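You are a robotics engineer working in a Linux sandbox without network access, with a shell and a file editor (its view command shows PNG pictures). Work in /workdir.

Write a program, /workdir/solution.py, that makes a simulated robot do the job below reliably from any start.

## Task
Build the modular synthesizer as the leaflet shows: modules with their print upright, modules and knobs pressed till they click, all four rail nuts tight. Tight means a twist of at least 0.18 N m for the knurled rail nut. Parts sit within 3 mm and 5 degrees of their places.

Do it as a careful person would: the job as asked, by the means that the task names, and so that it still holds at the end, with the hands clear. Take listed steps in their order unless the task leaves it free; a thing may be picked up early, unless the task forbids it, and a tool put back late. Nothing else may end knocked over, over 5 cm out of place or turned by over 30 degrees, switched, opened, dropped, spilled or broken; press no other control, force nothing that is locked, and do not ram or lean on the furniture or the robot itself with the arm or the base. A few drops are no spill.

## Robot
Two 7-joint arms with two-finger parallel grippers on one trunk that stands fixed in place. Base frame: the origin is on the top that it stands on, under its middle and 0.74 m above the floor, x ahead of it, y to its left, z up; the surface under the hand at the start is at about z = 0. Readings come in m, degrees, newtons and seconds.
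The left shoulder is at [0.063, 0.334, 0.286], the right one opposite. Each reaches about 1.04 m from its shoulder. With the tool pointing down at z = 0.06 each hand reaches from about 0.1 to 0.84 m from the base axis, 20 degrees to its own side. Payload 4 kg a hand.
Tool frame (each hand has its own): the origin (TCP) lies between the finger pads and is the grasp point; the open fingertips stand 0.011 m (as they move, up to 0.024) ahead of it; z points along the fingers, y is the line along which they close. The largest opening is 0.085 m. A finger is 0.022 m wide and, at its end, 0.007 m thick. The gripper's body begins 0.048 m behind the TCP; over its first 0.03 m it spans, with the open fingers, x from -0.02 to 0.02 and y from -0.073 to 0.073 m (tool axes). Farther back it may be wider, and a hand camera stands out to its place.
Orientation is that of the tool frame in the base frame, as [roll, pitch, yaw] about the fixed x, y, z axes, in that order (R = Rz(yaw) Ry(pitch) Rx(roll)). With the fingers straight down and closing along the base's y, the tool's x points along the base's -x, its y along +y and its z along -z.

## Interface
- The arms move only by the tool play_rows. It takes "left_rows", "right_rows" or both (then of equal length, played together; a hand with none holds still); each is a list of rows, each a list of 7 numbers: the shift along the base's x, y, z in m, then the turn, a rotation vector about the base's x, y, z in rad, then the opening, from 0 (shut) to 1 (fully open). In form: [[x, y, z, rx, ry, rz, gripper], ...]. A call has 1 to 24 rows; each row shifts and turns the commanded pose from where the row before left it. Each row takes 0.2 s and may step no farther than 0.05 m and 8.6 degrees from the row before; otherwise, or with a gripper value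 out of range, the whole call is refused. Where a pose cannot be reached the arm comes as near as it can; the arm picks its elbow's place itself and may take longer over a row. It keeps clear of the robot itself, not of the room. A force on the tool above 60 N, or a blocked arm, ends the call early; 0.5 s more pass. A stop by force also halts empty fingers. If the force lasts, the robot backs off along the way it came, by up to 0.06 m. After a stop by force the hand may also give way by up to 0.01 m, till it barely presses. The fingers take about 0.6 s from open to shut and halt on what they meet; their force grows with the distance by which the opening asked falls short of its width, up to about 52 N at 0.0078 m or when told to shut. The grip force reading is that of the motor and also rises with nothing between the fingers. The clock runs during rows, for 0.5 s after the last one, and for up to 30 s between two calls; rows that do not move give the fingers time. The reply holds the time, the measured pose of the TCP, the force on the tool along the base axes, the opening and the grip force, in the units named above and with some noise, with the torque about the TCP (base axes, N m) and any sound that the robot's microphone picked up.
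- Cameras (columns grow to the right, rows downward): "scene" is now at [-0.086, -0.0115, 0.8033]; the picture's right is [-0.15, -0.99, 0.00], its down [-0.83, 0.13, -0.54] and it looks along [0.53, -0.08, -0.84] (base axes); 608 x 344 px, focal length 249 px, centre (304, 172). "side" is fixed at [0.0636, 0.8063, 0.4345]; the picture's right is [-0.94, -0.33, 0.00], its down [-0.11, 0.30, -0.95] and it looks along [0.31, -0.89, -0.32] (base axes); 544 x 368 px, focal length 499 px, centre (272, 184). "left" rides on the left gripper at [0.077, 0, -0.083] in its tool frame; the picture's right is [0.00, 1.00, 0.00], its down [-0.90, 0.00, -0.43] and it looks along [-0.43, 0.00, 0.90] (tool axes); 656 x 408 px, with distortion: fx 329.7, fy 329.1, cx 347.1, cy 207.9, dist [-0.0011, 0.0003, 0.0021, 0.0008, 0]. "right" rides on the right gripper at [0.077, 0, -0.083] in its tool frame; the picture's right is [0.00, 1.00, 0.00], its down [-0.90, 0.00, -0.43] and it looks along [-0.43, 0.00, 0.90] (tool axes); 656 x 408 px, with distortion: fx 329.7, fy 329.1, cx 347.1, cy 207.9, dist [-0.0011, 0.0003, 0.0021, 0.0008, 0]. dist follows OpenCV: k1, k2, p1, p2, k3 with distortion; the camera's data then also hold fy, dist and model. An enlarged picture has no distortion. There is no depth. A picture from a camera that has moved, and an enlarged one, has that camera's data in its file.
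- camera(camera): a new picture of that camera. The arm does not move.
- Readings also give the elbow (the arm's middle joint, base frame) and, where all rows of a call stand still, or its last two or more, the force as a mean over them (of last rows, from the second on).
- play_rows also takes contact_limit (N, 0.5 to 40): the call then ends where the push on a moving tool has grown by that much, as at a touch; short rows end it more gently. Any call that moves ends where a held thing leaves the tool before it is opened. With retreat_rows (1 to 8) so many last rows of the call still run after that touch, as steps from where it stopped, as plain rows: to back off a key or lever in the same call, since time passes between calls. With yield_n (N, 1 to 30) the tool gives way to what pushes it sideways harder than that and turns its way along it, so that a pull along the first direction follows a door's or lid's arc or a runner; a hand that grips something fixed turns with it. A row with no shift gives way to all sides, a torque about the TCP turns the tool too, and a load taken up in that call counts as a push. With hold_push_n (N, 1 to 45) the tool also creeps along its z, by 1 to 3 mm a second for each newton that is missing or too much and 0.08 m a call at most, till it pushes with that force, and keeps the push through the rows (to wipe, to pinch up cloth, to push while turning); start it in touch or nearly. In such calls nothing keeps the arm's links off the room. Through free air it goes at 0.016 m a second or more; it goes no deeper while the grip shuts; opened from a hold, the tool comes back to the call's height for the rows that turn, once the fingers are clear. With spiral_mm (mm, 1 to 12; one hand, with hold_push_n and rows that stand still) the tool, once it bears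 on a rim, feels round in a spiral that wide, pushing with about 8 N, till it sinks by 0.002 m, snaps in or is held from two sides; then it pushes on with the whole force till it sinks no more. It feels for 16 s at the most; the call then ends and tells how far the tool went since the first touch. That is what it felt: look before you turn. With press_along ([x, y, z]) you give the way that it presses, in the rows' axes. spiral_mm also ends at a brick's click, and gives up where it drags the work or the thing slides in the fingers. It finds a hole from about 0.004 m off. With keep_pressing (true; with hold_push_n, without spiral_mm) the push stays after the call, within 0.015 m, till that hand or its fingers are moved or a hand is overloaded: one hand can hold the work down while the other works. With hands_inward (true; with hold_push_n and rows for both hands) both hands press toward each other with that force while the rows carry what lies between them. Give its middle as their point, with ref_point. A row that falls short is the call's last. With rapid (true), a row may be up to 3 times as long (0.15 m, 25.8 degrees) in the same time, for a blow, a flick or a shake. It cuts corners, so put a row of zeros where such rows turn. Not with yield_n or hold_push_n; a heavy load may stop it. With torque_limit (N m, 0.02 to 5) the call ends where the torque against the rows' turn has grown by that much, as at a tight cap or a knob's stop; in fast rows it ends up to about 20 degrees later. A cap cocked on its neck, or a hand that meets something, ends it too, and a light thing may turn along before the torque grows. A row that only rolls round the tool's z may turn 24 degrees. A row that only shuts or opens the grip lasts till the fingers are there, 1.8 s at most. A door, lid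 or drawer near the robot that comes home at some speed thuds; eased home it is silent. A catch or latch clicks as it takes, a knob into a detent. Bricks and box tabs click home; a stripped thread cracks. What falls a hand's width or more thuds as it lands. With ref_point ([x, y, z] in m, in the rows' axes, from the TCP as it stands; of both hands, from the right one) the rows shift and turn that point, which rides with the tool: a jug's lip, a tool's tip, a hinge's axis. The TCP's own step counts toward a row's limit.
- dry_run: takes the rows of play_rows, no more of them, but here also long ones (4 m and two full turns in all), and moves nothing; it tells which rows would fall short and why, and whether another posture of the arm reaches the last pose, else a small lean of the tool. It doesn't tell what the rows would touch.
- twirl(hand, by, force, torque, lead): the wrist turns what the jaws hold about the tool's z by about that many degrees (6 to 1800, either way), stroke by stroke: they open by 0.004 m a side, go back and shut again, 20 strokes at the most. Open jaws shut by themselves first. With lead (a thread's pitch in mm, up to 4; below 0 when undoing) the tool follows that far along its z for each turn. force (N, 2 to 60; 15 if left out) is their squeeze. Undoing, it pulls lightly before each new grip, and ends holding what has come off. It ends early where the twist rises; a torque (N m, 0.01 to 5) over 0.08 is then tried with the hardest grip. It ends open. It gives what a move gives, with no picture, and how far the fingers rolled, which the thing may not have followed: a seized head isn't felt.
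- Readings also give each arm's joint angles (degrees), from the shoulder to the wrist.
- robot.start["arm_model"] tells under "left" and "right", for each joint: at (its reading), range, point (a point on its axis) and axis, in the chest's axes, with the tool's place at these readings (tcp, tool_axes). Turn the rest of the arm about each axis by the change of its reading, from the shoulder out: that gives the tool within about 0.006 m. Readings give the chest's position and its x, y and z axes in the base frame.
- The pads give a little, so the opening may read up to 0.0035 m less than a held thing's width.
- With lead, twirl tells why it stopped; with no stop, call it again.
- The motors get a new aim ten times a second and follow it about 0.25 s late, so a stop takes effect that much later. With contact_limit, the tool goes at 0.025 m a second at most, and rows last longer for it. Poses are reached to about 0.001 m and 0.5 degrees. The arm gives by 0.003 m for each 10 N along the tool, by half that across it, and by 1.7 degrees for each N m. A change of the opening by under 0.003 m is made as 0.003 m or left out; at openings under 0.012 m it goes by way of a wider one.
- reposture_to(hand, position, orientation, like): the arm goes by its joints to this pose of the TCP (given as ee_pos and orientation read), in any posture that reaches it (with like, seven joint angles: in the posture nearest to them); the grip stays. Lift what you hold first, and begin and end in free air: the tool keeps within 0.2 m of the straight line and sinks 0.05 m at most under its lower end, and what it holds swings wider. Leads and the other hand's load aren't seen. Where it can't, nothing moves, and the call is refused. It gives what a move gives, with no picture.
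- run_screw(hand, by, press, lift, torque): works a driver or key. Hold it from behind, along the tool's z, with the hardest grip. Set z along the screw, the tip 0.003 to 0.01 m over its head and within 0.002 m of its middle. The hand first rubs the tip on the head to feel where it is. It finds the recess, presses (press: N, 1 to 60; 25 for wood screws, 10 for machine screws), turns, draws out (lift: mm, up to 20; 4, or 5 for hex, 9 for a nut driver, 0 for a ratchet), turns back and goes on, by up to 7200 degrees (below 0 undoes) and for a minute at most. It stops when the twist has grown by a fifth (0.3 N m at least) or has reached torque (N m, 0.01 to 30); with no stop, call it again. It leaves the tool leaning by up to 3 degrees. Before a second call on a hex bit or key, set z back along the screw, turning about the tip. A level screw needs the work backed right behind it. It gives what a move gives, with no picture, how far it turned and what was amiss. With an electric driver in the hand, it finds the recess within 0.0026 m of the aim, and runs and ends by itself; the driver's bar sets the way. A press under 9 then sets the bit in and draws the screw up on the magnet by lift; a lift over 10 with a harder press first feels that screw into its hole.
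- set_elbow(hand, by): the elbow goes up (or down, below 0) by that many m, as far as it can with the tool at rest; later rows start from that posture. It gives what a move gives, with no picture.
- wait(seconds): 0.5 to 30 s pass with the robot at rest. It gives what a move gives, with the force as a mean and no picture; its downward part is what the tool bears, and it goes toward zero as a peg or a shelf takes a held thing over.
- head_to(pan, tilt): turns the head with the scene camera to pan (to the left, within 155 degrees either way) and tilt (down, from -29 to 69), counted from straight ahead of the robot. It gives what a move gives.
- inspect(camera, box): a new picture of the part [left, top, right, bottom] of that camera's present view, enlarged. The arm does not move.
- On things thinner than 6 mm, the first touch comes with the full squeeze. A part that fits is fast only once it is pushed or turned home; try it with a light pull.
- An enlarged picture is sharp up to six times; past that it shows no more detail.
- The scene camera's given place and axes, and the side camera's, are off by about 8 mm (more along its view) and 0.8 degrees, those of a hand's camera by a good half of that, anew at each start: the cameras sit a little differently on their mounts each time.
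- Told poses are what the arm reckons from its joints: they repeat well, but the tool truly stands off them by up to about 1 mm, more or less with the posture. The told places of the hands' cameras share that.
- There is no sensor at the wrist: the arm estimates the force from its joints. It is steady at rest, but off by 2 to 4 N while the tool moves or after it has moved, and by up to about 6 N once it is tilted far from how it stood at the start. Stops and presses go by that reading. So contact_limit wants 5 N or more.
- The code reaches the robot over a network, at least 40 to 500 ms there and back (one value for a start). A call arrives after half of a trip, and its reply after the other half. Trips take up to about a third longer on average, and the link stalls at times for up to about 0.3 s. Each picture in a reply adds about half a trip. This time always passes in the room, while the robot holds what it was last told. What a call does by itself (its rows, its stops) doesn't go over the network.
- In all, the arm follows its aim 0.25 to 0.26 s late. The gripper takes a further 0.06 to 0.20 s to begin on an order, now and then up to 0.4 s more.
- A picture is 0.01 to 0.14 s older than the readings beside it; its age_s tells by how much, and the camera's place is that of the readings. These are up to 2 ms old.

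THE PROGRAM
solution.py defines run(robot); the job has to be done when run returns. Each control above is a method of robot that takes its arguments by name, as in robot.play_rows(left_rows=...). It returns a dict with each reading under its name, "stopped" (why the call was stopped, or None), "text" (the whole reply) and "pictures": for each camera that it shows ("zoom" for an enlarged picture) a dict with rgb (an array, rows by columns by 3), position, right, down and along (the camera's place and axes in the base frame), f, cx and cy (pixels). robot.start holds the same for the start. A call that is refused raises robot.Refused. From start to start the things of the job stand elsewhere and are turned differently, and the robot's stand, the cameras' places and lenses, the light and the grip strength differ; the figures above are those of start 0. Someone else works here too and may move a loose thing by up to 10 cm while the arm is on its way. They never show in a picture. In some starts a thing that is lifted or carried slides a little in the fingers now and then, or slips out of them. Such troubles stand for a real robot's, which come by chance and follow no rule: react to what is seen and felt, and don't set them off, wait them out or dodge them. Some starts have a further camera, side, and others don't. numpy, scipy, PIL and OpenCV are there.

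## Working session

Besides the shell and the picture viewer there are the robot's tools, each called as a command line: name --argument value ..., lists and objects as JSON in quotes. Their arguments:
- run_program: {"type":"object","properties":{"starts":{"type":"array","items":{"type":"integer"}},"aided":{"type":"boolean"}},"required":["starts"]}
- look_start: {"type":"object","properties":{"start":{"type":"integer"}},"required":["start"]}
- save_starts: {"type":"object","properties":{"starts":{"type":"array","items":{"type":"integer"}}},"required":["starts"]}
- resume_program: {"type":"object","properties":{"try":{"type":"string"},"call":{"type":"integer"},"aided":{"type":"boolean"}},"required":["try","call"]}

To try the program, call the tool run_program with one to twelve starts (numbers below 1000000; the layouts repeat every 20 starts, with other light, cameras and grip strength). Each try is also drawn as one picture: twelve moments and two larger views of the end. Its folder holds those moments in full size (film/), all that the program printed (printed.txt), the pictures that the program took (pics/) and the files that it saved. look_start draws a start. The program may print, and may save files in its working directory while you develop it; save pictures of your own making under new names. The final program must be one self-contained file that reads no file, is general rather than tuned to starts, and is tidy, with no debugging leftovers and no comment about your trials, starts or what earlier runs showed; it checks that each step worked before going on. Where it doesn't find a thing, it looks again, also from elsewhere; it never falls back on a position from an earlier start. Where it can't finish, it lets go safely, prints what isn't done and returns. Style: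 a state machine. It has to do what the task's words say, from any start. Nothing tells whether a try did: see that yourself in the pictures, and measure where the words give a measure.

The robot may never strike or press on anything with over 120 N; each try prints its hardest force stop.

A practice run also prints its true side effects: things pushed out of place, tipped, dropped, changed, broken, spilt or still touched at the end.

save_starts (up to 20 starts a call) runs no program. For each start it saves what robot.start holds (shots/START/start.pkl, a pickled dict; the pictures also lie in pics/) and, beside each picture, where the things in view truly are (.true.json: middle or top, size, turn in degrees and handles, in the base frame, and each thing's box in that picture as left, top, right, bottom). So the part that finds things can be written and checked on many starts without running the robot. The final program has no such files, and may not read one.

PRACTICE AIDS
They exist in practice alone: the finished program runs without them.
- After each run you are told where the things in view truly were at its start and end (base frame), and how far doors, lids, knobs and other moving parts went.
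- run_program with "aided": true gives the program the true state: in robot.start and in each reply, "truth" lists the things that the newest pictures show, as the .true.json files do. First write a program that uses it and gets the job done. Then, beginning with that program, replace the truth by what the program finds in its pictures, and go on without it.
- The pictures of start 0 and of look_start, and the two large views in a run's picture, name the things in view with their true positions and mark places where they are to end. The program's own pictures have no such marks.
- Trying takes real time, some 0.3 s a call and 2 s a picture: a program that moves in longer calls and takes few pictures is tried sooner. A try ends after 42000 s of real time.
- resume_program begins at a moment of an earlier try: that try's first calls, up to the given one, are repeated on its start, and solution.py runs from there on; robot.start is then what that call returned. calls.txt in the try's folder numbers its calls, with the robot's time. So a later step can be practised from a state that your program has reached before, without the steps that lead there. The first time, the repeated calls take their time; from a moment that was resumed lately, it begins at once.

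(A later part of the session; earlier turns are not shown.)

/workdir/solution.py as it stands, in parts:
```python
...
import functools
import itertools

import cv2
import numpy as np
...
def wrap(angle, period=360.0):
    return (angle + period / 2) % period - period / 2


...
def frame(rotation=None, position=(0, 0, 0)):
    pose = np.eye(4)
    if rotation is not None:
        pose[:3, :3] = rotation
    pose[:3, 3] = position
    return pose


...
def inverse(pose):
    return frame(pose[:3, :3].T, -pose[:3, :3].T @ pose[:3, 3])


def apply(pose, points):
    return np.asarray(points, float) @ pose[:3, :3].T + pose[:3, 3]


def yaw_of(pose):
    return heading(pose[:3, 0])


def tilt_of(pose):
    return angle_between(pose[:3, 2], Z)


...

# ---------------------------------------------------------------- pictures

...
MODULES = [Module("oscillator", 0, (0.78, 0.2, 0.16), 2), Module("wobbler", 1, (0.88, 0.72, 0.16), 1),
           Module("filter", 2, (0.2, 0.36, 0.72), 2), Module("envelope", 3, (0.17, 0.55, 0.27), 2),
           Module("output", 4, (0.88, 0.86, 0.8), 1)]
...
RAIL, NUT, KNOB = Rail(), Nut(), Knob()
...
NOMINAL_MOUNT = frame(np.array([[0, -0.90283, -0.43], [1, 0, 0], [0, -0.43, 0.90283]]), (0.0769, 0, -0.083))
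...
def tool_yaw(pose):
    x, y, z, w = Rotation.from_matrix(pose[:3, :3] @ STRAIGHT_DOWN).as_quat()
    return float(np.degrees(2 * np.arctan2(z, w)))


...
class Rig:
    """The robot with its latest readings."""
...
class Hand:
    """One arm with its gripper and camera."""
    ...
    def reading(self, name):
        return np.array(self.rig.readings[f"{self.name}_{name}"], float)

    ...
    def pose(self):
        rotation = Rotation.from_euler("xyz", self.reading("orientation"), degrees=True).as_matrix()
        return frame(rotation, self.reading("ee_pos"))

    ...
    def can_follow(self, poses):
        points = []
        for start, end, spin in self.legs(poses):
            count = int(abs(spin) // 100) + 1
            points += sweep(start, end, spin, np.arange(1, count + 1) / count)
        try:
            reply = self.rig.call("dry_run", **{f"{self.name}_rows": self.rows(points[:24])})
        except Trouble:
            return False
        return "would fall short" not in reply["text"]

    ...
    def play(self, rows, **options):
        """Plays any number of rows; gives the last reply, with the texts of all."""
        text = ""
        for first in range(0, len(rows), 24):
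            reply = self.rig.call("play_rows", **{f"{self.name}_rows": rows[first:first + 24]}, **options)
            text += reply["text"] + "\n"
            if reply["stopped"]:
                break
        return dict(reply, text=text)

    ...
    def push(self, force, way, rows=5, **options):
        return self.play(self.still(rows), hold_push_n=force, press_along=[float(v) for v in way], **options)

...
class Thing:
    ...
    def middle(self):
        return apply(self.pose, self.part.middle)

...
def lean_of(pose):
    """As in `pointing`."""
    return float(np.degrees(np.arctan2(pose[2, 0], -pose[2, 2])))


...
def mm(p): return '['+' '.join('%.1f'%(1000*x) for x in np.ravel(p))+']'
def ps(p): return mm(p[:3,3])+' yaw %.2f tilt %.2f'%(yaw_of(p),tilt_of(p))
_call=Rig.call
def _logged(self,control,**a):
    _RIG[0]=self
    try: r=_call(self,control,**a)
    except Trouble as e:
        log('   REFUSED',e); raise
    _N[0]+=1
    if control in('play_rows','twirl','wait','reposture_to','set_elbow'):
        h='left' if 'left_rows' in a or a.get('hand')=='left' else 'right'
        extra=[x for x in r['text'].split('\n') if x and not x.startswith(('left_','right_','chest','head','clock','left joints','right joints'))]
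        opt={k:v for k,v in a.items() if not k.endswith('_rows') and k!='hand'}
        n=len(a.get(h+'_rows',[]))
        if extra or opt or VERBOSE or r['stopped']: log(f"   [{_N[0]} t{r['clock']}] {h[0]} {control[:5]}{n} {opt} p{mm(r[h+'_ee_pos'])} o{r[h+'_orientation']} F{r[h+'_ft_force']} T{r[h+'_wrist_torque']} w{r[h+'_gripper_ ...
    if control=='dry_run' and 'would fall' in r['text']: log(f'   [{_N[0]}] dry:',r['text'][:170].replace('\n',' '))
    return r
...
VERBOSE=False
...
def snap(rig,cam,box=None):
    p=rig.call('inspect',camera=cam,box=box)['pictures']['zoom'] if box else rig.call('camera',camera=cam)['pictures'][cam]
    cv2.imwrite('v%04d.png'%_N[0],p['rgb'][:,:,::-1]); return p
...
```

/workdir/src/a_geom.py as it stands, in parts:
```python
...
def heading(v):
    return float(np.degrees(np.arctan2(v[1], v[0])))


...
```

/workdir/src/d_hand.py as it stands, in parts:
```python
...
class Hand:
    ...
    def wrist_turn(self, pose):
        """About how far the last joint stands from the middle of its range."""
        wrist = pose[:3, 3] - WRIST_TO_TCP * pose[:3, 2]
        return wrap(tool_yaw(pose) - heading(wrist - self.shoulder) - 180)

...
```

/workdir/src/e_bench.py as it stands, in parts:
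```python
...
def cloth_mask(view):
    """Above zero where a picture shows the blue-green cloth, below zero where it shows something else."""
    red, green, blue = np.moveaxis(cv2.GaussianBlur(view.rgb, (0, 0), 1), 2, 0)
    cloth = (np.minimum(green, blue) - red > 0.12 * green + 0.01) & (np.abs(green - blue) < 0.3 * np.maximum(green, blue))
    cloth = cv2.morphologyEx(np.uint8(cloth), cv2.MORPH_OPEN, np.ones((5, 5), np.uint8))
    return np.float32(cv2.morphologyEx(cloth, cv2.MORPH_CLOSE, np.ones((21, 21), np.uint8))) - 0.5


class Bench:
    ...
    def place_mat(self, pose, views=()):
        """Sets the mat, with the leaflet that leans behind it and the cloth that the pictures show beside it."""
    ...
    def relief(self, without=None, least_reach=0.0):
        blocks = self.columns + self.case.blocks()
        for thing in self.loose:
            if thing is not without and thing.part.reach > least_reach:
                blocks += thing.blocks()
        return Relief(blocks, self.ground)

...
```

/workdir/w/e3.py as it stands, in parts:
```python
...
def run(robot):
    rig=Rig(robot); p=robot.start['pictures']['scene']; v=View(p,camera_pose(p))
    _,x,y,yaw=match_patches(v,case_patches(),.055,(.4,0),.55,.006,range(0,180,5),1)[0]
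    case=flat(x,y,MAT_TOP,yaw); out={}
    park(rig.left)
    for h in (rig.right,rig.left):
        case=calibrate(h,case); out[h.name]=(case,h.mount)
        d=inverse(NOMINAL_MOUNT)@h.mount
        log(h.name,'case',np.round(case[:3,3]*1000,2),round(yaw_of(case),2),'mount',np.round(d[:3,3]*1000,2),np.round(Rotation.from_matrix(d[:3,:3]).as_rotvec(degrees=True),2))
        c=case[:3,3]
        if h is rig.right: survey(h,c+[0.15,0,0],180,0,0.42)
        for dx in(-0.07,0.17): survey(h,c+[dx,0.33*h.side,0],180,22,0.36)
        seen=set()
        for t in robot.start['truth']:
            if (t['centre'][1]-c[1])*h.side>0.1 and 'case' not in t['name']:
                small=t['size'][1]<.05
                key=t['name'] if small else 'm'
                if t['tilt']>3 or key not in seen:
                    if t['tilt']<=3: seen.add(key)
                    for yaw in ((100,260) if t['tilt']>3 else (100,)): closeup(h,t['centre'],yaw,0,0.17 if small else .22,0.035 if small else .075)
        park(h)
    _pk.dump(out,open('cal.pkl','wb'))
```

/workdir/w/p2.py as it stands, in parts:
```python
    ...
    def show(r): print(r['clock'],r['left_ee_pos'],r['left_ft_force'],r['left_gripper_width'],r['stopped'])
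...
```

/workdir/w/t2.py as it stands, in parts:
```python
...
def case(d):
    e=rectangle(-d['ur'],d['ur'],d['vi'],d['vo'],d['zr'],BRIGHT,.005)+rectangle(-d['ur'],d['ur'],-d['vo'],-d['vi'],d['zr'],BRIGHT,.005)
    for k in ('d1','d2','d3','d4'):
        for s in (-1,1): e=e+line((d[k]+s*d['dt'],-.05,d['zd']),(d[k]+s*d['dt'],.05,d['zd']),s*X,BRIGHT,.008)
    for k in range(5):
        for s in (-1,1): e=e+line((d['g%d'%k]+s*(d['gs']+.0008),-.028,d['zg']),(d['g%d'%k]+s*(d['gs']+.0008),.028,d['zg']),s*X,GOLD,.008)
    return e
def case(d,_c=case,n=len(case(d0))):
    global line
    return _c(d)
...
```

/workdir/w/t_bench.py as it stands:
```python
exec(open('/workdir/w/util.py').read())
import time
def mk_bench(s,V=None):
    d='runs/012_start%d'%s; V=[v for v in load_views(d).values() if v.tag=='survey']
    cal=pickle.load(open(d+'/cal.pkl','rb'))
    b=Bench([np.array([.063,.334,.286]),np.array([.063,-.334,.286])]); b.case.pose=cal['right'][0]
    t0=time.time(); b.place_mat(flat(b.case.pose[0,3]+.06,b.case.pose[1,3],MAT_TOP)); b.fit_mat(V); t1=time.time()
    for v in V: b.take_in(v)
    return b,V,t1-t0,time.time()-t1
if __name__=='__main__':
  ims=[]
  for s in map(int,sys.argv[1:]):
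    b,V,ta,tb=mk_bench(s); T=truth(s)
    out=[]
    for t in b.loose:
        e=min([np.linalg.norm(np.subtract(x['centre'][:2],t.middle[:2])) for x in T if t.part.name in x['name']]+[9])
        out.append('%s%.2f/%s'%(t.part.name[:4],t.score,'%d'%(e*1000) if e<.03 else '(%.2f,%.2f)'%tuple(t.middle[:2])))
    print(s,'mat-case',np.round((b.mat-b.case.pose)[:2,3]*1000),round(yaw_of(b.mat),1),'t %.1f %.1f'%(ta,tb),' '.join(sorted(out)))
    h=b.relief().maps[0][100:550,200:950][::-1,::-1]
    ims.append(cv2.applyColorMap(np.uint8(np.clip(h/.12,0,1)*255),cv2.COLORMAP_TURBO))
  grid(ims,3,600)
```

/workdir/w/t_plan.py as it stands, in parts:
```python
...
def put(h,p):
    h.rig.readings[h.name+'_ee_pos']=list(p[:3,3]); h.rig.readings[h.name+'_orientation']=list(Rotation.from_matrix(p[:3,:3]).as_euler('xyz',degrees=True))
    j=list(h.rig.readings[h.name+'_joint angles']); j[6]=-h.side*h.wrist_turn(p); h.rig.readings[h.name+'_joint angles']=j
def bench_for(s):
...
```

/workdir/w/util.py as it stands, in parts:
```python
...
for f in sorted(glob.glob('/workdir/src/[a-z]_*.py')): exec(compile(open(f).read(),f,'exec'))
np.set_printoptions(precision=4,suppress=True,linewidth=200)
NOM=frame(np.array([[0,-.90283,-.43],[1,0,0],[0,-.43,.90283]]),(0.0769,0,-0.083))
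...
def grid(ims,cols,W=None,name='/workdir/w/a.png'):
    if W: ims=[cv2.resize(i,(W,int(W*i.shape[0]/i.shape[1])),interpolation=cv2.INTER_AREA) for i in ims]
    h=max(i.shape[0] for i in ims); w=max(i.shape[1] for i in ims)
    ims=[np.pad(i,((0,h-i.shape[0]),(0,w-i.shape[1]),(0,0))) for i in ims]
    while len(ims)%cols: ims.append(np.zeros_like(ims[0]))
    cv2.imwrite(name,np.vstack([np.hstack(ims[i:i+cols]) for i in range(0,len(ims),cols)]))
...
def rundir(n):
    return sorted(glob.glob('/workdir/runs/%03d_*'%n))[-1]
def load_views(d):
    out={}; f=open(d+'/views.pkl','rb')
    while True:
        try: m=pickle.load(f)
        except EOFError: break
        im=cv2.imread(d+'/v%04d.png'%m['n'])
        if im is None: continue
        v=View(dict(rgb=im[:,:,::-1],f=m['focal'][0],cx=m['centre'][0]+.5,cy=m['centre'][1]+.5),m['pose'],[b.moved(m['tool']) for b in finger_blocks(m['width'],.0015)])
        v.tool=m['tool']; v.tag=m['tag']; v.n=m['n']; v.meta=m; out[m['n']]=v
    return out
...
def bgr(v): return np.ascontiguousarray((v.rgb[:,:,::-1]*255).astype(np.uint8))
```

```bash
cd /workdir && df -h . | tail -1 && cp w/hooks.py w/hooks_old.py && cat > w/snap.py <<'EOF'

import pickle as _pk, io as _io, zlib as _zl
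_G=globals()
class _P(_pk.Pickler):
    def persistent_id(self,o):
        if isinstance(o,Part): return ('part',o.name)
        if isinstance(o,State): return ('state',o.name)
        if isinstance(o,type) and _G.get(o.__name__) is o and o.__name__ in ('Job','Rig','Hand','Bench','Case','Planner','Thing','Place','Hold','Box','Drum','Edges','Relief','View','Fit'): return ('class',o.__name__)
        if o is self.robot: return ('robot',0)
        if isinstance(o,np.ndarray) and o.dtype==np.uint8 and o.ndim==3: return ('zeros',o.shape)
class _U(_pk.Unpickler):
    def persistent_load(self,k):
        if k[0]=='part': return {p.name:p for p in MODULES+[RAIL,NUT,KNOB]}[k[1]]
        if k[0]=='state': return State[k[1]]
        if k[0]=='class': return _G[k[1]]
        if k[0]=='zeros': return np.zeros(k[1],np.uint8)
        return self.robot
def dump_job(job,state,n,path='jobs.pkl'):
    b=_io.BytesIO(); p=_P(b,4); p.robot=job.rig.robot; p.dump((job,state))
    with open(path,'ab') as f: _pk.dump((n,state.name,_zl.compress(b.getvalue(),1)),f)
def list_jobs(d):
    out=[]; f=open(d+'/jobs.pkl','rb')
    while True:
        try: out.append(_pk.load(f))
        except Exception: return out
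def load_job(d,n,state=None,robot=None):
    J=[j for j in list_jobs(d) if j[0]<=n and state in (None,j[1])]; j=[x for x in J if x[0]==J[-1][0]][0]
    u=_U(_io.BytesIO(_zl.decompress(j[2]))); u.robot=robot
    job,st=u.load(); return job,st,j[0]
EOF
cat > w/hooks.py <<'EOF'

import sys as _sys, time as _time, traceback as _tb, builtins as _bi
_N=[0]; _LOG=open('log.txt','w',buffering=1); _T0=_time.time(); VERBOSE=False; RESUME=None; STOP=lambda job,state:False
def log(*a): _bi.print(*a,file=_LOG)
def print(*a): log('!!',*a); _bi.print(*a) if 'done' in a[0] or 'built' in a[0] else 0
def mm(p): return '['+' '.join('%.1f'%(1000*x) for x in np.ravel(p))+']'
def ps(p): return mm(p[:3,3])+' yaw %.2f tilt %.2f'%(yaw_of(p),tilt_of(p))
def dp(d): return mm(d[:3,3])+str(np.round(Rotation.from_matrix(d[:3,:3]).as_rotvec(degrees=True),2))
_call=Rig.call
def _logged(self,control,**a):
    try: r=_call(self,control,**a)
    except Trouble as e:
        _N[0]+=1; log('   REFUSED',e); raise
    _N[0]+=1
    if control in('play_rows','twirl','wait','reposture_to','set_elbow'):
        h='left' if 'left_rows' in a or a.get('hand')=='left' else 'right'
        extra=[x for x in r['text'].split('\n') if x and not x.startswith(('left_','right_','chest','head','clock','left joints','right joints','stopped'))]
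        opt={k:v for k,v in a.items() if not k.endswith('_rows') and k not in('hand','press_along')}
        n=len(a.get(h+'_rows',[]))
        if extra or opt or VERBOSE or r['stopped']: log(f"   [{_N[0]} t{r['clock']}] {h[0]} {control[:5]}{n} {opt} p{mm(r[h+'_ee_pos'])} o{r[h+'_orientation']} F{r[h+'_ft_force']} w{r[h+'_gripper_width']} {(r['stopped'] or '')[:150]} {extra or ''}")
        if r.get('pictures') and not _N[0]%50: log('   pictures in reply',list(r['pictures']))
    if control=='dry_run' and 'would fall' in r['text']: log(f'   [{_N[0]}] dry:',r['text'][:170].replace('\n',' '))
    return r
Rig.call=_logged
_look=Hand.look
def _look2(self,*a,**k):
    v=_look(self,*a,**k); v.n=_N[0]; v.tag=_sys._getframe(1).f_code.co_name
    cv2.imwrite('v%04d.png'%v.n,(v.rgb[:,:,::-1]*255+.5).astype(np.uint8))
    _pk.dump(dict(n=v.n,tag=v.tag,hand=self.name,focal=v.focal,centre=v.centre,pose=v.pose,tool=v.tool,mount=self.mount,width=self.width),open('views.pkl','ab'))
    return v
Hand.look=_look2
def _wrap(cls,name,show):
    f=getattr(cls,name)
    def g(self,*a,**k):
        t=_time.process_time(); r=f(self,*a,**k); t=_time.process_time()-t
        try: log('   ',name,show(self,r,*a,**k),'(%.1fs)'%t if t>3 else '')
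        except Exception as e: log('   ',name,'logerr',repr(e))
        return r
    setattr(cls,name,g)
for _c in (Module,Rail,RoundPart): _wrap(_c,'measure',lambda s,f,V,g,*a:'v%s %s %s share %.2f'%([v.n for v in V],s.name,ps(f.pose),f.share))
_wrap(Part,'refine',lambda s,f,v,p,*a:'v%d moved %s yaw %.2f share %.2f'%(v.n,mm(f.pose[:3,3]-p[:3,3]),wrap(yaw_of(f.pose)-yaw_of(p)),f.share))
_wrap(Part,'in_hand',lambda s,f,v,g,h:'v%d %s share %.2f'%(v.n,dp(inverse(frame(v.tool[:3,:3],apply(v.tool@inverse(g),h.point)))@f.pose@g@frame(None,apply(inverse(g),h.point))),f.share))
_wrap(Case,'refine',lambda s,f,v,p,*a:'case v%d %s moved %s yaw %.2f share %.2f doubt %.2f'%(v.n,ps(f.pose),mm(f.pose[:3,3]-p[:3,3]),wrap(yaw_of(f.pose)-yaw_of(p)),f.share,f.doubt*1000))
_wrap(Case,'shows_fitted',lambda s,r,v,p:'v%d %s %s'%(v.n,p.label,r))
_wrap(Planner,'grasp',lambda s,p,t:'None' if p is None else '%s cost %.1f direct %s lean %.0f yaw %.0f'%(p.hand.name,p.cost,p.direct,lean_of(t.pose@p.hold.grip),tool_yaw(t.pose@p.hold.grip)))
_wrap(Bench,'take_in',lambda s,r,v,**k:'v%d '%v.n+' '.join('%s%.1f(%d,%d)'%(t.part.name[:2],t.score,*t.middle[:2]*1000) for t in s.loose))
def _state(name):
    f=getattr(Job,name)
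    def g(self):
        st=State[name.upper()]; dump_job(self,st,_N[0])
        extra=''
        if name=='find': extra=self.thing.part.name+' '+mm(self.thing.middle)
        if name in('press','tighten','release') and self.grip is not None: extra='offsets '+mm(self.offsets(0))
        if name=='seat': extra=self.place.label+' offsets '+mm(self.offsets(self.thing.part.overlook))
        if name=='choose': extra=' '.join('%s elbow %.2f j%s'%(h.name[0],h.reading('elbow')[2],np.int32(h.reading('joint angles'))) for h in [self.rig.working] if h)
        log('%s [%d t%.0f real %.0f] %s'%(name.upper(),_N[0],self.rig.readings['clock'],_time.time()-_T0,extra))
        if STOP(self,st): return State.END
        r=f(self)
        if name=='calibrate': log('    case',ps(self.case.pose),[dp(inverse(NOMINAL_MOUNT)@h.mount) for h in self.rig.hands])
        return r
    setattr(Job,name,g)
for _s in State:
    if _s.name!='END': _state(_s.name.lower())
def run(robot):
    try:
        if RESUME:
            job,st,n=load_job('/workdir/runs/'+RESUME[0],RESUME[1],RESUME[2] if len(RESUME)>2 else None,robot); assert n==RESUME[1],n
            _N[0]=n; job.rig.readings=robot.start; job.run(st)
        else: Job(robot).run()
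    except Exception:
        log(_tb.format_exc()); raise
EOF
cat > dev.sh <<'EOF'
#!/bin/bash
# dev.sh ["python lines"]: builds the logging version
cd /workdir; cat src/[a-z]_*.py w/snap.py w/hooks.py > solution.py; for a in "$@"; do echo "$a" >> solution.py; done
python -m py_compile solution.py && rm -rf __pycache__
EOF
chmod +x dev.sh; sed -i "s#^np.set_printoptions#exec(open('/workdir/w/snap.py').read())\nnp.set_printoptions#" w/util.py
python - <<'EOF'
exec(open('/workdir/w/sub.py').read())
sub('h','float(reply["fingers rolled"]) / 360','float(re.search(r"fingers rolled: *(-?[\\d.]+)", reply["text"]).group(1)) / 360')
sub('a','import itertools\n','import itertools\nimport re\n')
EOF
./dev.sh "STOP=lambda job,st: st is State.CHOOSE and len(job.case.open_places())<=17"; python -m pyflakes solution.py 2>&1 | head
```

```text
/dev/vda        252G  2.1G   80G   3% /
python3.13: No module named pyflakes
```

run_program --starts '[0,22,28]' --aided true

```text
start 0: the program ran to its end; ended at 211 s after 131 calls; force stops 0; side effects: none; picture: runs/015_start0/film.png
truly, at the start (base frame, m): module case middle [0.35, -0.15, 0.046], turned -90.0 degrees; clamp rail middle [0.475, -0.15, 0.017], turned -91.0 degrees; clamp rail middle [0.525, -0.15, 0.017], turned -89.0 degrees; oscillator module middle [0.507, 0.086, 0.035], turned -24.0 degrees; wobbler module middle [0.342, 0.27, 0.035], turned 24.0 degrees; filter module middle [0.482, 0.277, 0.035], turned -138.0 degrees; envelope module middle [0.485, -0.385, 0.035], turned -90.0 degrees; output module middle [0.32, 0.085, 0.035], turned -90.0 degrees; knurled rail nut middle [0.439, -0.452, 0.019], turned -172.0 degrees; knurled rail nut middle [0.457, -0.563, 0.019], turned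 -95.0 degrees; knurled rail nut middle [0.585, -0.505, 0.019], turned 157.0 degrees; knurled rail nut middle [0.552, -0.576, 0.019], turned 161.0 degrees; module knob middle [0.22, -0.375, 0.009], turned -24.0 degrees; module knob middle [0.332, -0.591, 0.02], turned -1.0 degrees; module knob middle [0.398, -0.458, 0.02], turned 122.0 degrees; module knob middle [0.22, -0.537, 0.009], turned -175.0 degrees
truly, at the end (base frame, m): module case middle [0.35, -0.15, 0.046], turned -90.0 degrees; clamp rail middle [0.475, -0.15, 0.017], turned -91.0 degrees; clamp rail middle [0.525, -0.15, 0.017], turned -89.0 degrees; oscillator module middle [0.35, -0.054, 0.053], turned -90.0 degrees; wobbler module middle [0.35, -0.104, 0.053], turned -90.0 degrees; filter module middle [0.482, 0.277, 0.035], turned -138.0 degrees; envelope module middle [0.485, -0.385, 0.035], turned -90.0 degrees; output module middle [0.32, 0.085, 0.035], turned -90.0 degrees; knurled rail nut middle [0.439, -0.452, 0.019], turned -172.0 degrees; knurled rail nut middle [0.457, -0.563, 0.019], turned -95.0 degrees; knurled rail nut middle [0.585, -0.505, 0.019], turned 157.0 degrees; knurled rail nut middle [0.552, -0.576, 0.019], turned 161.0 degrees; module knob middle [0.22, -0.375, 0.009], turned -24.0 degrees; module knob middle [0.332, -0.591, 0.02], turned -1.0 degrees; module knob middle [0.398, -0.458, 0.02], turned 122.0 degrees; module knob middle [0.22, -0.537, 0.009], turned -175.0 degrees

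start 22: the program ran to its end; ended at 205 s after 130 calls; force stops 0; side effects: none; picture: runs/015_start22/film.png
truly, at the start (base frame, m): module case middle [0.35, -0.15, 0.046], turned -90.0 degrees; clamp rail middle [0.475, -0.15, 0.017], turned -91.0 degrees; clamp rail middle [0.525, -0.15, 0.017], turned -89.0 degrees; oscillator module middle [0.485, 0.095, 0.035], turned -90.0 degrees; wobbler module middle [0.352, 0.221, 0.035], turned 148.0 degrees; filter module middle [0.517, 0.285, 0.035], turned 62.0 degrees; envelope module middle [0.485, -0.385, 0.035], turned -90.0 degrees; output module middle [0.32, 0.085, 0.035], turned -90.0 degrees; knurled rail nut middle [0.599, -0.541, 0.009], turned 69.0 degrees; knurled rail nut middle [0.51, -0.567, 0.019], turned -33.0 degrees; knurled rail nut middle [0.475, -0.468, 0.019], turned 80.0 degrees; knurled rail nut middle [0.549, -0.455, 0.019], turned 84.0 degrees; module knob middle [0.245, -0.479, 0.02], turned -128.0 degrees; module knob middle [0.203, -0.563, 0.009], turned 87.0 degrees; module knob middle [0.216, -0.418, 0.009], turned -155.0 degrees; module knob middle [0.335, -0.43, 0.02], turned -99.0 degrees
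truly, at the end (base frame, m): module case middle [0.35, -0.15, 0.046], turned -90.0 degrees; clamp rail middle [0.475, -0.15, 0.017], turned -91.0 degrees; clamp rail middle [0.525, -0.15, 0.017], turned -89.0 degrees; oscillator module middle [0.35, -0.053, 0.053], turned -90.0 degrees; wobbler module middle [0.35, -0.104, 0.053], turned -90.0 degrees; filter module middle [0.517, 0.285, 0.035], turned 62.0 degrees; envelope module middle [0.485, -0.385, 0.035], turned -90.0 degrees; output module middle [0.32, 0.085, 0.035], turned -90.0 degrees; knurled rail nut middle [0.599, -0.541, 0.009], turned 69.0 degrees; knurled rail nut middle [0.51, -0.567, 0.019], turned -33.0 degrees; knurled rail nut middle [0.475, -0.468, 0.019], turned 80.0 degrees; knurled rail nut middle [0.549, -0.455, 0.019], turned 84.0 degrees; module knob middle [0.245, -0.479, 0.02], turned -128.0 degrees; module knob middle [0.203, -0.563, 0.009], turned 87.0 degrees; module knob middle [0.216, -0.418, 0.009], turned -155.0 degrees; module knob middle [0.335, -0.43, 0.02], turned -99.0 degrees

start 28: the program ran to its end; ended at 250 s after 159 calls; force stops 0; side effects: none; picture: runs/015_start28/film.png
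truly, at the start (base frame, m): module case middle [0.3, 0.0, 0.046], turned -90.0 degrees; clamp rail middle [0.425, 0.0, 0.017], turned -91.0 degrees; clamp rail middle [0.475, 0.0, 0.017], turned -89.0 degrees; oscillator module middle [0.455, 0.234, 0.035], turned -41.0 degrees; wobbler module middle [0.231, 0.325, 0.035], turned 64.0 degrees; filter module middle [0.437, 0.421, 0.035], turned 58.0 degrees; envelope module middle [0.51, -0.256, 0.035], turned -173.0 degrees; output module middle [0.27, 0.235, 0.035], turned -90.0 degrees; knurled rail nut middle [0.391, -0.37, 0.019], turned 90.0 degrees; knurled rail nut middle [0.464, -0.424, 0.019], turned -162.0 degrees; knurled rail nut middle [0.438, -0.245, 0.019], turned -25.0 degrees; knurled rail nut middle [0.429, -0.313, 0.019], turned -148.0 degrees; module knob middle [0.271, -0.261, 0.02], turned -32.0 degrees; module knob middle [0.366, -0.48, 0.009], turned -8.0 degrees; module knob middle [0.364, -0.42, 0.02], turned 99.0 degrees; module knob middle [0.186, -0.423, 0.02], turned 131.0 degrees
truly, at the end (base frame, m): module case middle [0.3, 0.0, 0.046], turned -90.0 degrees; clamp rail middle [0.425, 0.0, 0.017], turned -91.0 degrees; clamp rail middle [0.475, 0.0, 0.017], turned -89.0 degrees; oscillator module middle [0.3, 0.096, 0.053], turned -90.0 degrees; wobbler module middle [0.3, 0.046, 0.053], turned -90.0 degrees; filter module middle [0.437, 0.421, 0.035], turned 58.0 degrees; envelope module middle [0.51, -0.256, 0.035], turned -173.0 degrees; output module middle [0.27, 0.235, 0.035], turned -90.0 degrees; knurled rail nut middle [0.391, -0.37, 0.019], turned 90.0 degrees; knurled rail nut middle [0.464, -0.424, 0.019], turned -162.0 degrees; knurled rail nut middle [0.438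, -0.245, 0.019], turned -25.0 degrees; knurled rail nut middle [0.429, -0.313, 0.019], turned -148.0 degrees; module knob middle [0.271, -0.261, 0.02], turned -32.0 degrees; module knob middle [0.366, -0.48, 0.009], turned -8.0 degrees; module knob middle [0.364, -0.42, 0.02], turned 99.0 degrees; module knob middle [0.186, -0.423, 0.02], turned 131.0 degrees
```

```bash
cd /workdir && cut -c1-260 runs/015_start28/log.txt | grep -v "take_in" | head -90; grep take_in runs/015_start28/log.txt | sed -n '7p;$p'; cp -r src bak/src1
```

```text
LOCATE [0 t0 real 0] 
CALIBRATE [8 t16 real 22] 
    case [299.8 -0.4 11.0] yaw -90.07 tilt 0.00 ['[0.0 0.0 0.0][0. 0. 0.]', '[-1.4 -4.3 4.4][0.19 0.19 0.63]']
CALIBRATE [26 t42 real 60] 
    case [299.8 0.1 11.0] yaw -90.04 tilt 0.00 ['[4.0 0.5 -1.9][ 0.07 -0.2  -0.12]', '[-1.4 -4.3 4.4][0.19 0.19 0.63]']
SURVEY [46 t72 real 102] 
CHOOSE [69 t99 real 151] r elbow 0.63 j[ -3 -34  61 126  11  61  58]
FIND [69 t99 real 151] oscillator module [455.1 235.3 39.0]
   [72 t120.4] r play_16 {} p[342.7 -6.2 217.5] o[179.9, -15.5, 28.5] F[0.0, -0.5, 0.5] w0.0852  ['right hand out of reach, approached as far as the arm can: row 6 (row 6: joint 1 at its end (1 is at the shoulder); short by 0.011 m and 1.0 degrees)']
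!! find: the right hand fell short
RECOVER [72 t120 real 176] 
CHOOSE [72 t120 real 176] r elbow 0.62 j[175 -37  94 113  56  64 -74]
FIND [72 t120 real 176] oscillator module [455.1 235.3 39.0]
   [73] dry: right hand would fall short: row 1 (row 1: joint 1 at its end (1 is at the shoulder); short by 0.221 m and 2.0 degrees; another posture of the arm reaches the last pose)
   [74] dry: right hand would fall short: row 1 (row 1: joint 1 at its end (1 is at the shoulder); short by 0.209 m and 31.0 degrees; another posture of the arm reaches the last pose)
   [75] dry: right hand would fall short: row 1 (row 1: joint 1 at its end (1 is at the shoulder); short by 0.208 m and 59.0 degrees; another posture of the arm reaches the last pose)
    measure v[81] oscillator module [454.8 233.6 11.7] yaw -40.93 tilt 0.46 share 0.86 
PLAN [81 t129 real 192] 
    grasp left cost 0.2 direct True lean 0 yaw 139 
APPROACH [81 t129 real 192] 
    refine v85 moved [-0.5 0.0 -1.1] yaw -0.08 share 0.82 
GRASP [85 t136 real 201] 
   [91 t146.5] l play_8 {'contact_limit': 10} p[454.6 233.6 68.1] o[179.9, 0.3, -41.0] F[-1.0, -0.1, 0.0] w0.0212  
ALIGN [93 t150 real 226] 
    in_hand v96 [-0.4 -0.0 0.7][0.09 0.1  0.22] share 0.87 
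    refine case v97 [299.7 0.0 11.0] yaw -90.08 tilt 0.01 moved [-0.1 -0.1 -0.0] yaw -0.04 share 0.99 doubt 0.11 
SEAT [97 t154 real 237] oscillator module offsets [-0.2 0.4 -0.9 -0.2 0.4 -1.0]
   [99 t158.6] l play_13 {'contact_limit': 6} p[299.8 96.5 102.7] o[179.8, 0.1, -89.8] F[-1.2, 0.4, 0.5] w0.008 stopped in row 8 (left hand): the force on the tool changed by as much as was asked; the commanded pose now lies on the row's line, as far along as 
PRESS [99 t159 real 256] offsets [-0.1 0.4 15.0 -0.1 0.4 14.9]
   [100 t160.3] l play_5 {'hold_push_n': 15} p[299.7 96.6 97.0] o[179.9, 0.3, -89.9] F[-1.9, 0.7, 6.6] w0.008  
   [101 t162.0] l play_5 {'hold_push_n': 25} p[299.7 96.4 94.0] o[-180.0, 0.3, -89.9] F[-4.7, 3.5, 23.3] w0.008  
   [102 t163.7] l play_5 {'hold_push_n': 35} p[299.9 96.3 86.0] o[179.9, 0.3, -89.9] F[-4.9, 4.7, 27.9] w0.008  ['heard: snap']
   [103 t165.2] l play_4 {'hold_push_n': 3} p[299.9 96.3 86.2] o[179.8, 0.2, -89.9] F[-0.9, -0.6, 0.4] w0.008  
RELEASE [103 t165 real 280] offsets [0.0 0.3 -1.5 0.0 0.3 -1.6]
CHECK [105 t168 real 288] 
    shows_fitted v106 oscillator module True 
CHOOSE [106 t168 real 288] l elbow 0.69 j[ 30  18 -17 120   7  42  37]
FIND [106 t168 real 288] wobbler module [228.6 323.9 39.0]
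    measure v[111] wobbler module [230.3 324.4 11.7] yaw 64.35 tilt 0.79 share 0.84 
PLAN [111 t174 real 299] 
    grasp left cost 9.2 direct False lean 30 yaw 64 
APPROACH [111 t174 real 299] 
    refine v115 moved [0.1 -0.7 -1.0] yaw 0.04 share 0.87 
GRASP [115 t181 real 306] 
   [118 t186.8] l play_8 {'contact_limit': 10} p[234.9 332.8 68.9] o[-179.8, -30.3, -115.7] F[0.0, 1.4, -0.9] w0.0212  
STAGE [120 t190 real 326] 
    in_hand v121 [-0.8 -0.1 0.0][-0.15  0.18  0.16] share 0.80 
    in_hand v124 [0.1 -0.0 -0.2][-0.08 -0.09 -0.15] share 0.85 
   [125 t196.3] l play_9 {'contact_limit': 6} p[354.4 287.2 70.2] o[179.7, -29.9, -119.9] F[0.2, 0.5, -2.7] w0.008  
FIND [127 t200 real 345] wobbler module [349.6 279.1 39.6]
    measure v[132] wobbler module [349.5 280.6 11.2] yaw 59.99 tilt 1.36 share 0.84 
PLAN [132 t204 real 355] 
    grasp left cost 0.2 direct True lean -1 yaw 60 
APPROACH [132 t204 real 355] 
    refine v136 moved [0.3 -0.5 -0.5] yaw 0.17 share 0.77 
GRASP [136 t210 real 361] 
   [142 t220.6] l play_8 {'contact_limit': 10} p[350.1 279.3 67.5] o[179.4, 0.1, -120.2] F[-0.6, 1.6, 0.2] w0.0212  
ALIGN [144 t224 real 387] 
    in_hand v148 [0.5 -0.4 0.2][-0.45 -1.25 -0.6 ] share 0.60 
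    refine case v149 [299.2 -0.2 11.1] yaw -90.07 tilt 0.03 moved [-0.4 -0.2 0.1] yaw 0.01 share 0.79 doubt 0.17 
SEAT [149 t232 real 406] wobbler module offsets [1.1 -1.5 -1.6 1.1 -0.4 -1.2]
   [152 t239.7] l play_13 {'contact_limit': 6} p[300.0 44.7 87.3] o[-179.5, -1.3, 89.4] F[1.0, -0.6, 0.2] w0.008 stopped in row 13 (left hand): the force on the tool changed by as much as was asked; the commanded pose now lies on the row's line, as far along a
PRESS [152 t240 real 431] offsets [0.0 -0.8 0.7 0.0 -0.0 0.3]
   [153 t241.4] l play_5 {'hold_push_n': 15} p[300.2 44.3 86.6] o[-179.6, -1.1, 89.7] F[-1.6, 2.3, 14.2] w0.008  
   [154 t243.1] l play_5 {'hold_push_n': 25} p[300.3 44.2 86.3] o[-179.5, -1.1, 89.8] F[-3.0, 3.8, 23.8] w0.008  
   [155 t244.8] l play_5 {'hold_push_n': 35} p[299.6 45.1 85.5] o[-179.5, -0.9, 89.8] F[-4.2, 5.3, 34.0] w0.008  ['heard: snap']
   [156 t246.3] l play_4 {'hold_push_n': 3} p[299.5 45.2 85.5] o[-179.5, -0.9, 89.8] F[0.6, 2.6, 3.7] w0.008  
RELEASE [156 t246 real 462] offsets [-0.5 -1.0 -1.1 -0.5 0.4 -1.5]
CHECK [158 t250 real 471] 
    shows_fitted v159 wobbler module True 
CHOOSE [159 t250 real 472] l elbow 0.67 j[  72   23   29  113  -14   48 -124]
    take_in v69 os0.9(455,235) en0.9(508,-257) cl0.9(425,0) cl0.9(473,0) ra0.9(435,-246) kn1.0(271,-258) kn1.1(287,-211) wo0.8(228,323) fi0.9(436,419) kn0.6(196,303) ra0.9(462,-428) ra0.9(426,-316) ra0.9(388,-373) kn0.9(192,-380) kn0.9(363,-418) kn1.0(288,-379) kn0.9(185,-421) kn1.0(260,-440) kn0.8(366,-482) ou0.8(387,-843) ra0.6(293,-826) 
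    take_in v131 en0.9(508,-257) cl0.9(423,6) cl0.9(473,0) ra0.9(435,-246) kn1.0(271,-258) kn1.1(287,-211) fi0.9(435,417) ra0.9(462,-428) ra0.9(426,-316) ra0.9(388,-373) kn0.9(192,-380) kn0.9(363,-418) kn1.0(288,-379) kn0.9(185,-421) kn1.0(260,-440) kn0.8(366,-482) ou0.9(267,234) wo1.0(349,279) ra0.7(173,590) kn0.5(312,274) 
```

```bash
cd /workdir && python - <<'EOF'
exec(open('/workdir/w/util.py').read())
s=pickle.load(open('shots/0/start.pkl','rb'))
for h in ('left','right'):
    m=s['arm_model'][h]
    for k,v in m.items(): print(h,k,np.round(np.array(v,float),2).tolist())
for st in (0,22,28):
    d='runs/015_start%d'%st
    for n,name,_ in list_jobs(d):
        job,_,_=load_job(d,n,name); h=job.rig.working
        if h and name in('CALIBRATE','SURVEY','CHOOSE','PLAN','SEAT'): w=h.pose[:3,3]-.31*h.pose[:3,2]-h.shoulder; print(st,n,name,h.name,'az %d r %.2f z %.2f'%(heading(w),np.hypot(*w[:2]),w[2]),np.int32(h.reading('joint angles')),'wt %d'%h.wrist_turn(h.pose),h.reading('elbow'))
EOF
sed -n 66,74p runs/015_start28/calls.txt; grep -c . runs/015_start0/log.txt; grep -h "dry\|!!" runs/015_start0/log.txt runs/015_start22/log.txt
```

```text
left at [35.45, 32.23, -12.68, 51.16, 6.79, 97.19, 134.63]
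left range [[-175.0, 175.0], [-126.0, 126.0], [-175.0, 175.0], [2.0, 145.0], [-175.0, 175.0], [-117.0, 117.0], [-175.0, 175.0]]
left point [[0.06, 0.33, -0.13], [0.06, 0.33, 0.0], [0.16, 0.27, 0.18], [0.24, 0.2, 0.36], [0.39, 0.05, 0.38], [0.46, -0.02, 0.4], [0.46, -0.02, 0.23]]
left axis [[0.0, 0.0, -1.0], [0.58, 0.81, 0.0], [0.43, -0.31, 0.85], [0.72, 0.69, -0.12], [0.7, -0.71, 0.13], [0.71, 0.7, 0.0], [0.0, 0.0, -1.0]]
left slides [0.0, 0.0, 0.0, 0.0, 0.0, 0.0, 0.0]
left tcp [0.46, -0.02, 0.09]
left tool_axes [[-1.0, 0.0, -0.0], [0.0, 1.0, 0.0], [0.0, 0.0, -1.0]]
right at [-19.73, 20.85, 21.52, 88.33, -7.83, 72.29, -137.49]
right range [[-175.0, 175.0], [-126.0, 126.0], [-175.0, 175.0], [2.0, 145.0], [-175.0, 175.0], [-117.0, 117.0], [-175.0, 175.0]]
right point [[0.06, -0.33, -0.13], [0.06, -0.34, 0.0], [0.13, -0.37, 0.2], [0.2, -0.39, 0.39], [0.35, -0.52, 0.33], [0.43, -0.58, 0.3], [0.43, -0.58, 0.13]]
right axis [[0.0, 0.0, 1.0], [0.34, 0.94, 0.0], [-0.34, 0.12, -0.93], [0.64, 0.76, -0.13], [-0.7, 0.64, 0.3], [0.67, 0.74, -0.0], [0.0, 0.0, 1.0]]
right slides [0.0, 0.0, 0.0, 0.0, 0.0, 0.0, 0.0]
right tcp [0.43, -0.58, -0.01]
right tool_axes [[-1.0, -0.0, 0.0], [-0.0, 1.0, -0.0], [-0.0, -0.0, -1.0]]
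0 25 CALIBRATE right az 39 r 0.37 z 0.20 [ 31  17 -10 111   4  51  46] wt 50 [ 0.1719 -0.268   0.6872]
0 45 SURVEY left az -55 r 0.51 z 0.22 [  63   32   13   83   -7   64 -138] wt 145 [0.1691 0.128  0.6391]
0 72 CHOOSE right az -87 r 0.38 z 0.26 [-44  17  55 105 -38  72 113] wt 86 [ 0.1499 -0.43    0.685 ]
0 76 PLAN right az 53 r 0.52 z 0.22 [ 31  40 -39  78  41  66 -78] wt -53 [ 0.2932 -0.1971  0.61  ]
0 92 SEAT right az 43 r 0.40 z 0.17 [  24   26  -26  108   15   48 -148] wt -133 [ 0.2309 -0.2589  0.6638]
0 100 CHOOSE right az 43 r 0.40 z 0.17 [  25   26  -24  108   13   47 -146] wt -133 [ 0.2309 -0.2549  0.663 ]
0 106 PLAN left az -36 r 0.21 z 0.24 [ 62  -8  22 132  22  51 -82] wt 66 [0.039  0.3818 0.703 ]
0 122 SEAT left az -56 r 0.52 z 0.17 [ 49  37 -10  84   7  58  28] wt -33 [0.2302 0.138  0.6199]
0 131 CHOOSE left az -55 r 0.51 z 0.17 [ 48  36 -11  86   7  55  28] wt -34 [0.231  0.1459 0.624 ]
22 25 CALIBRATE right az 39 r 0.37 z 0.21 [ 49  17  13 110  -4  53  55] wt 50 [ 0.1449 -0.238   0.6878]
22 45 SURVEY left az -55 r 0.51 z 0.21 [  72   34   27   84  -16   65 -131] wt 145 [0.1399 0.1029 0.631 ]
22 72 CHOOSE right az -87 r 0.38 z 0.28 [ 36 -35  95 103  17  62  56] wt 87 [-0.1241 -0.4789  0.6339]
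22 77 PLAN right az 55 r 0.52 z 0.23 [ 39  35 -27  79  32  64 -75] wt -55 [ 0.2521 -0.1798  0.6292]
22 89 SEAT right az 43 r 0.40 z 0.17 [  33   24  -13  108    7   47 -140] wt -133 [ 0.208 -0.238  0.669]
22 97 CHOOSE right az 43 r 0.40 z 0.17 [  34   24  -11  109    6   46 -139] wt -133 [ 0.2052 -0.236   0.669 ]
22 103 PLAN left az -44 r 0.25 z 0.23 [ 81  -1  36 128  20  50 -87] wt 75 [0.0651 0.3399 0.707 ]
22 119 SEAT left az -56 r 0.52 z 0.17 [  80   42   42   85  -29   64 -122] wt 146 [0.1149 0.0501 0.5949]
22 130 CHOOSE left az -56 r 0.53 z 0.17 [  79   43   41   83  -28   66 -123] wt 145 [0.1179 0.0449 0.59  ]
28 26 CALIBRATE right az 58 r 0.45 z 0.21 [ 51  26 -10  95   5  58  27] wt 32 [ 0.1833 -0.1871  0.6618]
28 46 SURVEY left az -49 r 0.36 z 0.20 [  57   16   10  113   -3   50 -135] wt 139 [0.129  0.2298 0.6888]
28 69 CHOOSE right az -99 r 0.23 z 0.27 [ -3 -34  61 126  11  61  58] wt 99 [-0.1751 -0.3262  0.6349]
28 72 CHOOSE right az 53 r 0.35 z 0.23 [175 -37  94 113  56  64 -74] wt -25 [ 0.3099 -0.338   0.625 ]
28 81 PLAN left az -29 r 0.32 z 0.22 [ 47  10  21 118  12  44 -65] wt 59 [0.116 0.277 0.7  ]
28 97 SEAT left az -44 r 0.34 z 0.17 [ 29  18 -18 120   8  43  37] wt -45 [0.1762 0.2719 0.6862]
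28 106 CHOOSE left az -44 r 0.34 z 0.17 [ 30  18 -17 120   7  42  37] wt -45 [0.176  0.268  0.6861]
28 111 PLAN left az 36 r 0.21 z 0.22 [-11  -5  24 134 -11  59 131] wt -126 [0.025  0.3291 0.7049]
28 132 PLAN left az -8 r 0.30 z 0.24 [  1   5  -7 119   0  55 110] wt -111 [0.1011 0.3341 0.7051]
28 149 SEAT left az -50 r 0.37 z 0.17 [  72   22   29  114  -14   46 -123] wt 139 [0.1161 0.175  0.6731]
28 159 CHOOSE left az -50 r 0.38 z 0.17 [  72   23   29  113  -14   48 -124] wt 139 [0.1171 0.1702 0.6709]
66 96.0 s inspect
67 96.4 s dry_run
68 98.9 s play_rows
69 99.1 s inspect
70 112.5 s dry_run
71 118.1 s play_rows
72 120.4 s play_rows
73 120.7 s dry_run
74 120.9 s dry_run
59
```

```bash
cd /workdir && cat > w/t_carve.py <<'EOF'
exec(open('/workdir/w/util.py').read())
ims=[]
for d in sys.argv[1:]:
    n=[j[0] for j in list_jobs(d) if j[1]=='CHOOSE'][0]; job,_,_=load_job(d,n,'CHOOSE'); b=job.bench
    V=[v for v in load_views(d).values() if v.tag=='look_down' and v.n<=n]
    b.place_mat(b.mat,V)
    R=b.relief(); c=((apply(b.mat,(-.03,-.52,0))[:2]-R.CORNER)/R.CELL).astype(int)
    h=R.maps[0][c[0]-102:c[0]+102,max(c[1]-164,0):c[1]+164][::-1,::-1]
    ims.append(cv2.resize(cv2.applyColorMap(np.uint8(np.clip(h/.12,0,1)*255),cv2.COLORMAP_TURBO),(656,408),interpolation=0))
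    for v in V[-3:]:
        im=bgr(v); m=(cloth_mask(v)>0).astype(np.uint8); cv2.drawContours(im,cv2.findContours(m,0,2)[0],-1,(0,0,255),1); ims.append(im)
grid(ims,4,480)
EOF
python w/t_carve.py runs/015_start0 runs/015_start22 runs/015_start28
```

```text
(no output)
```

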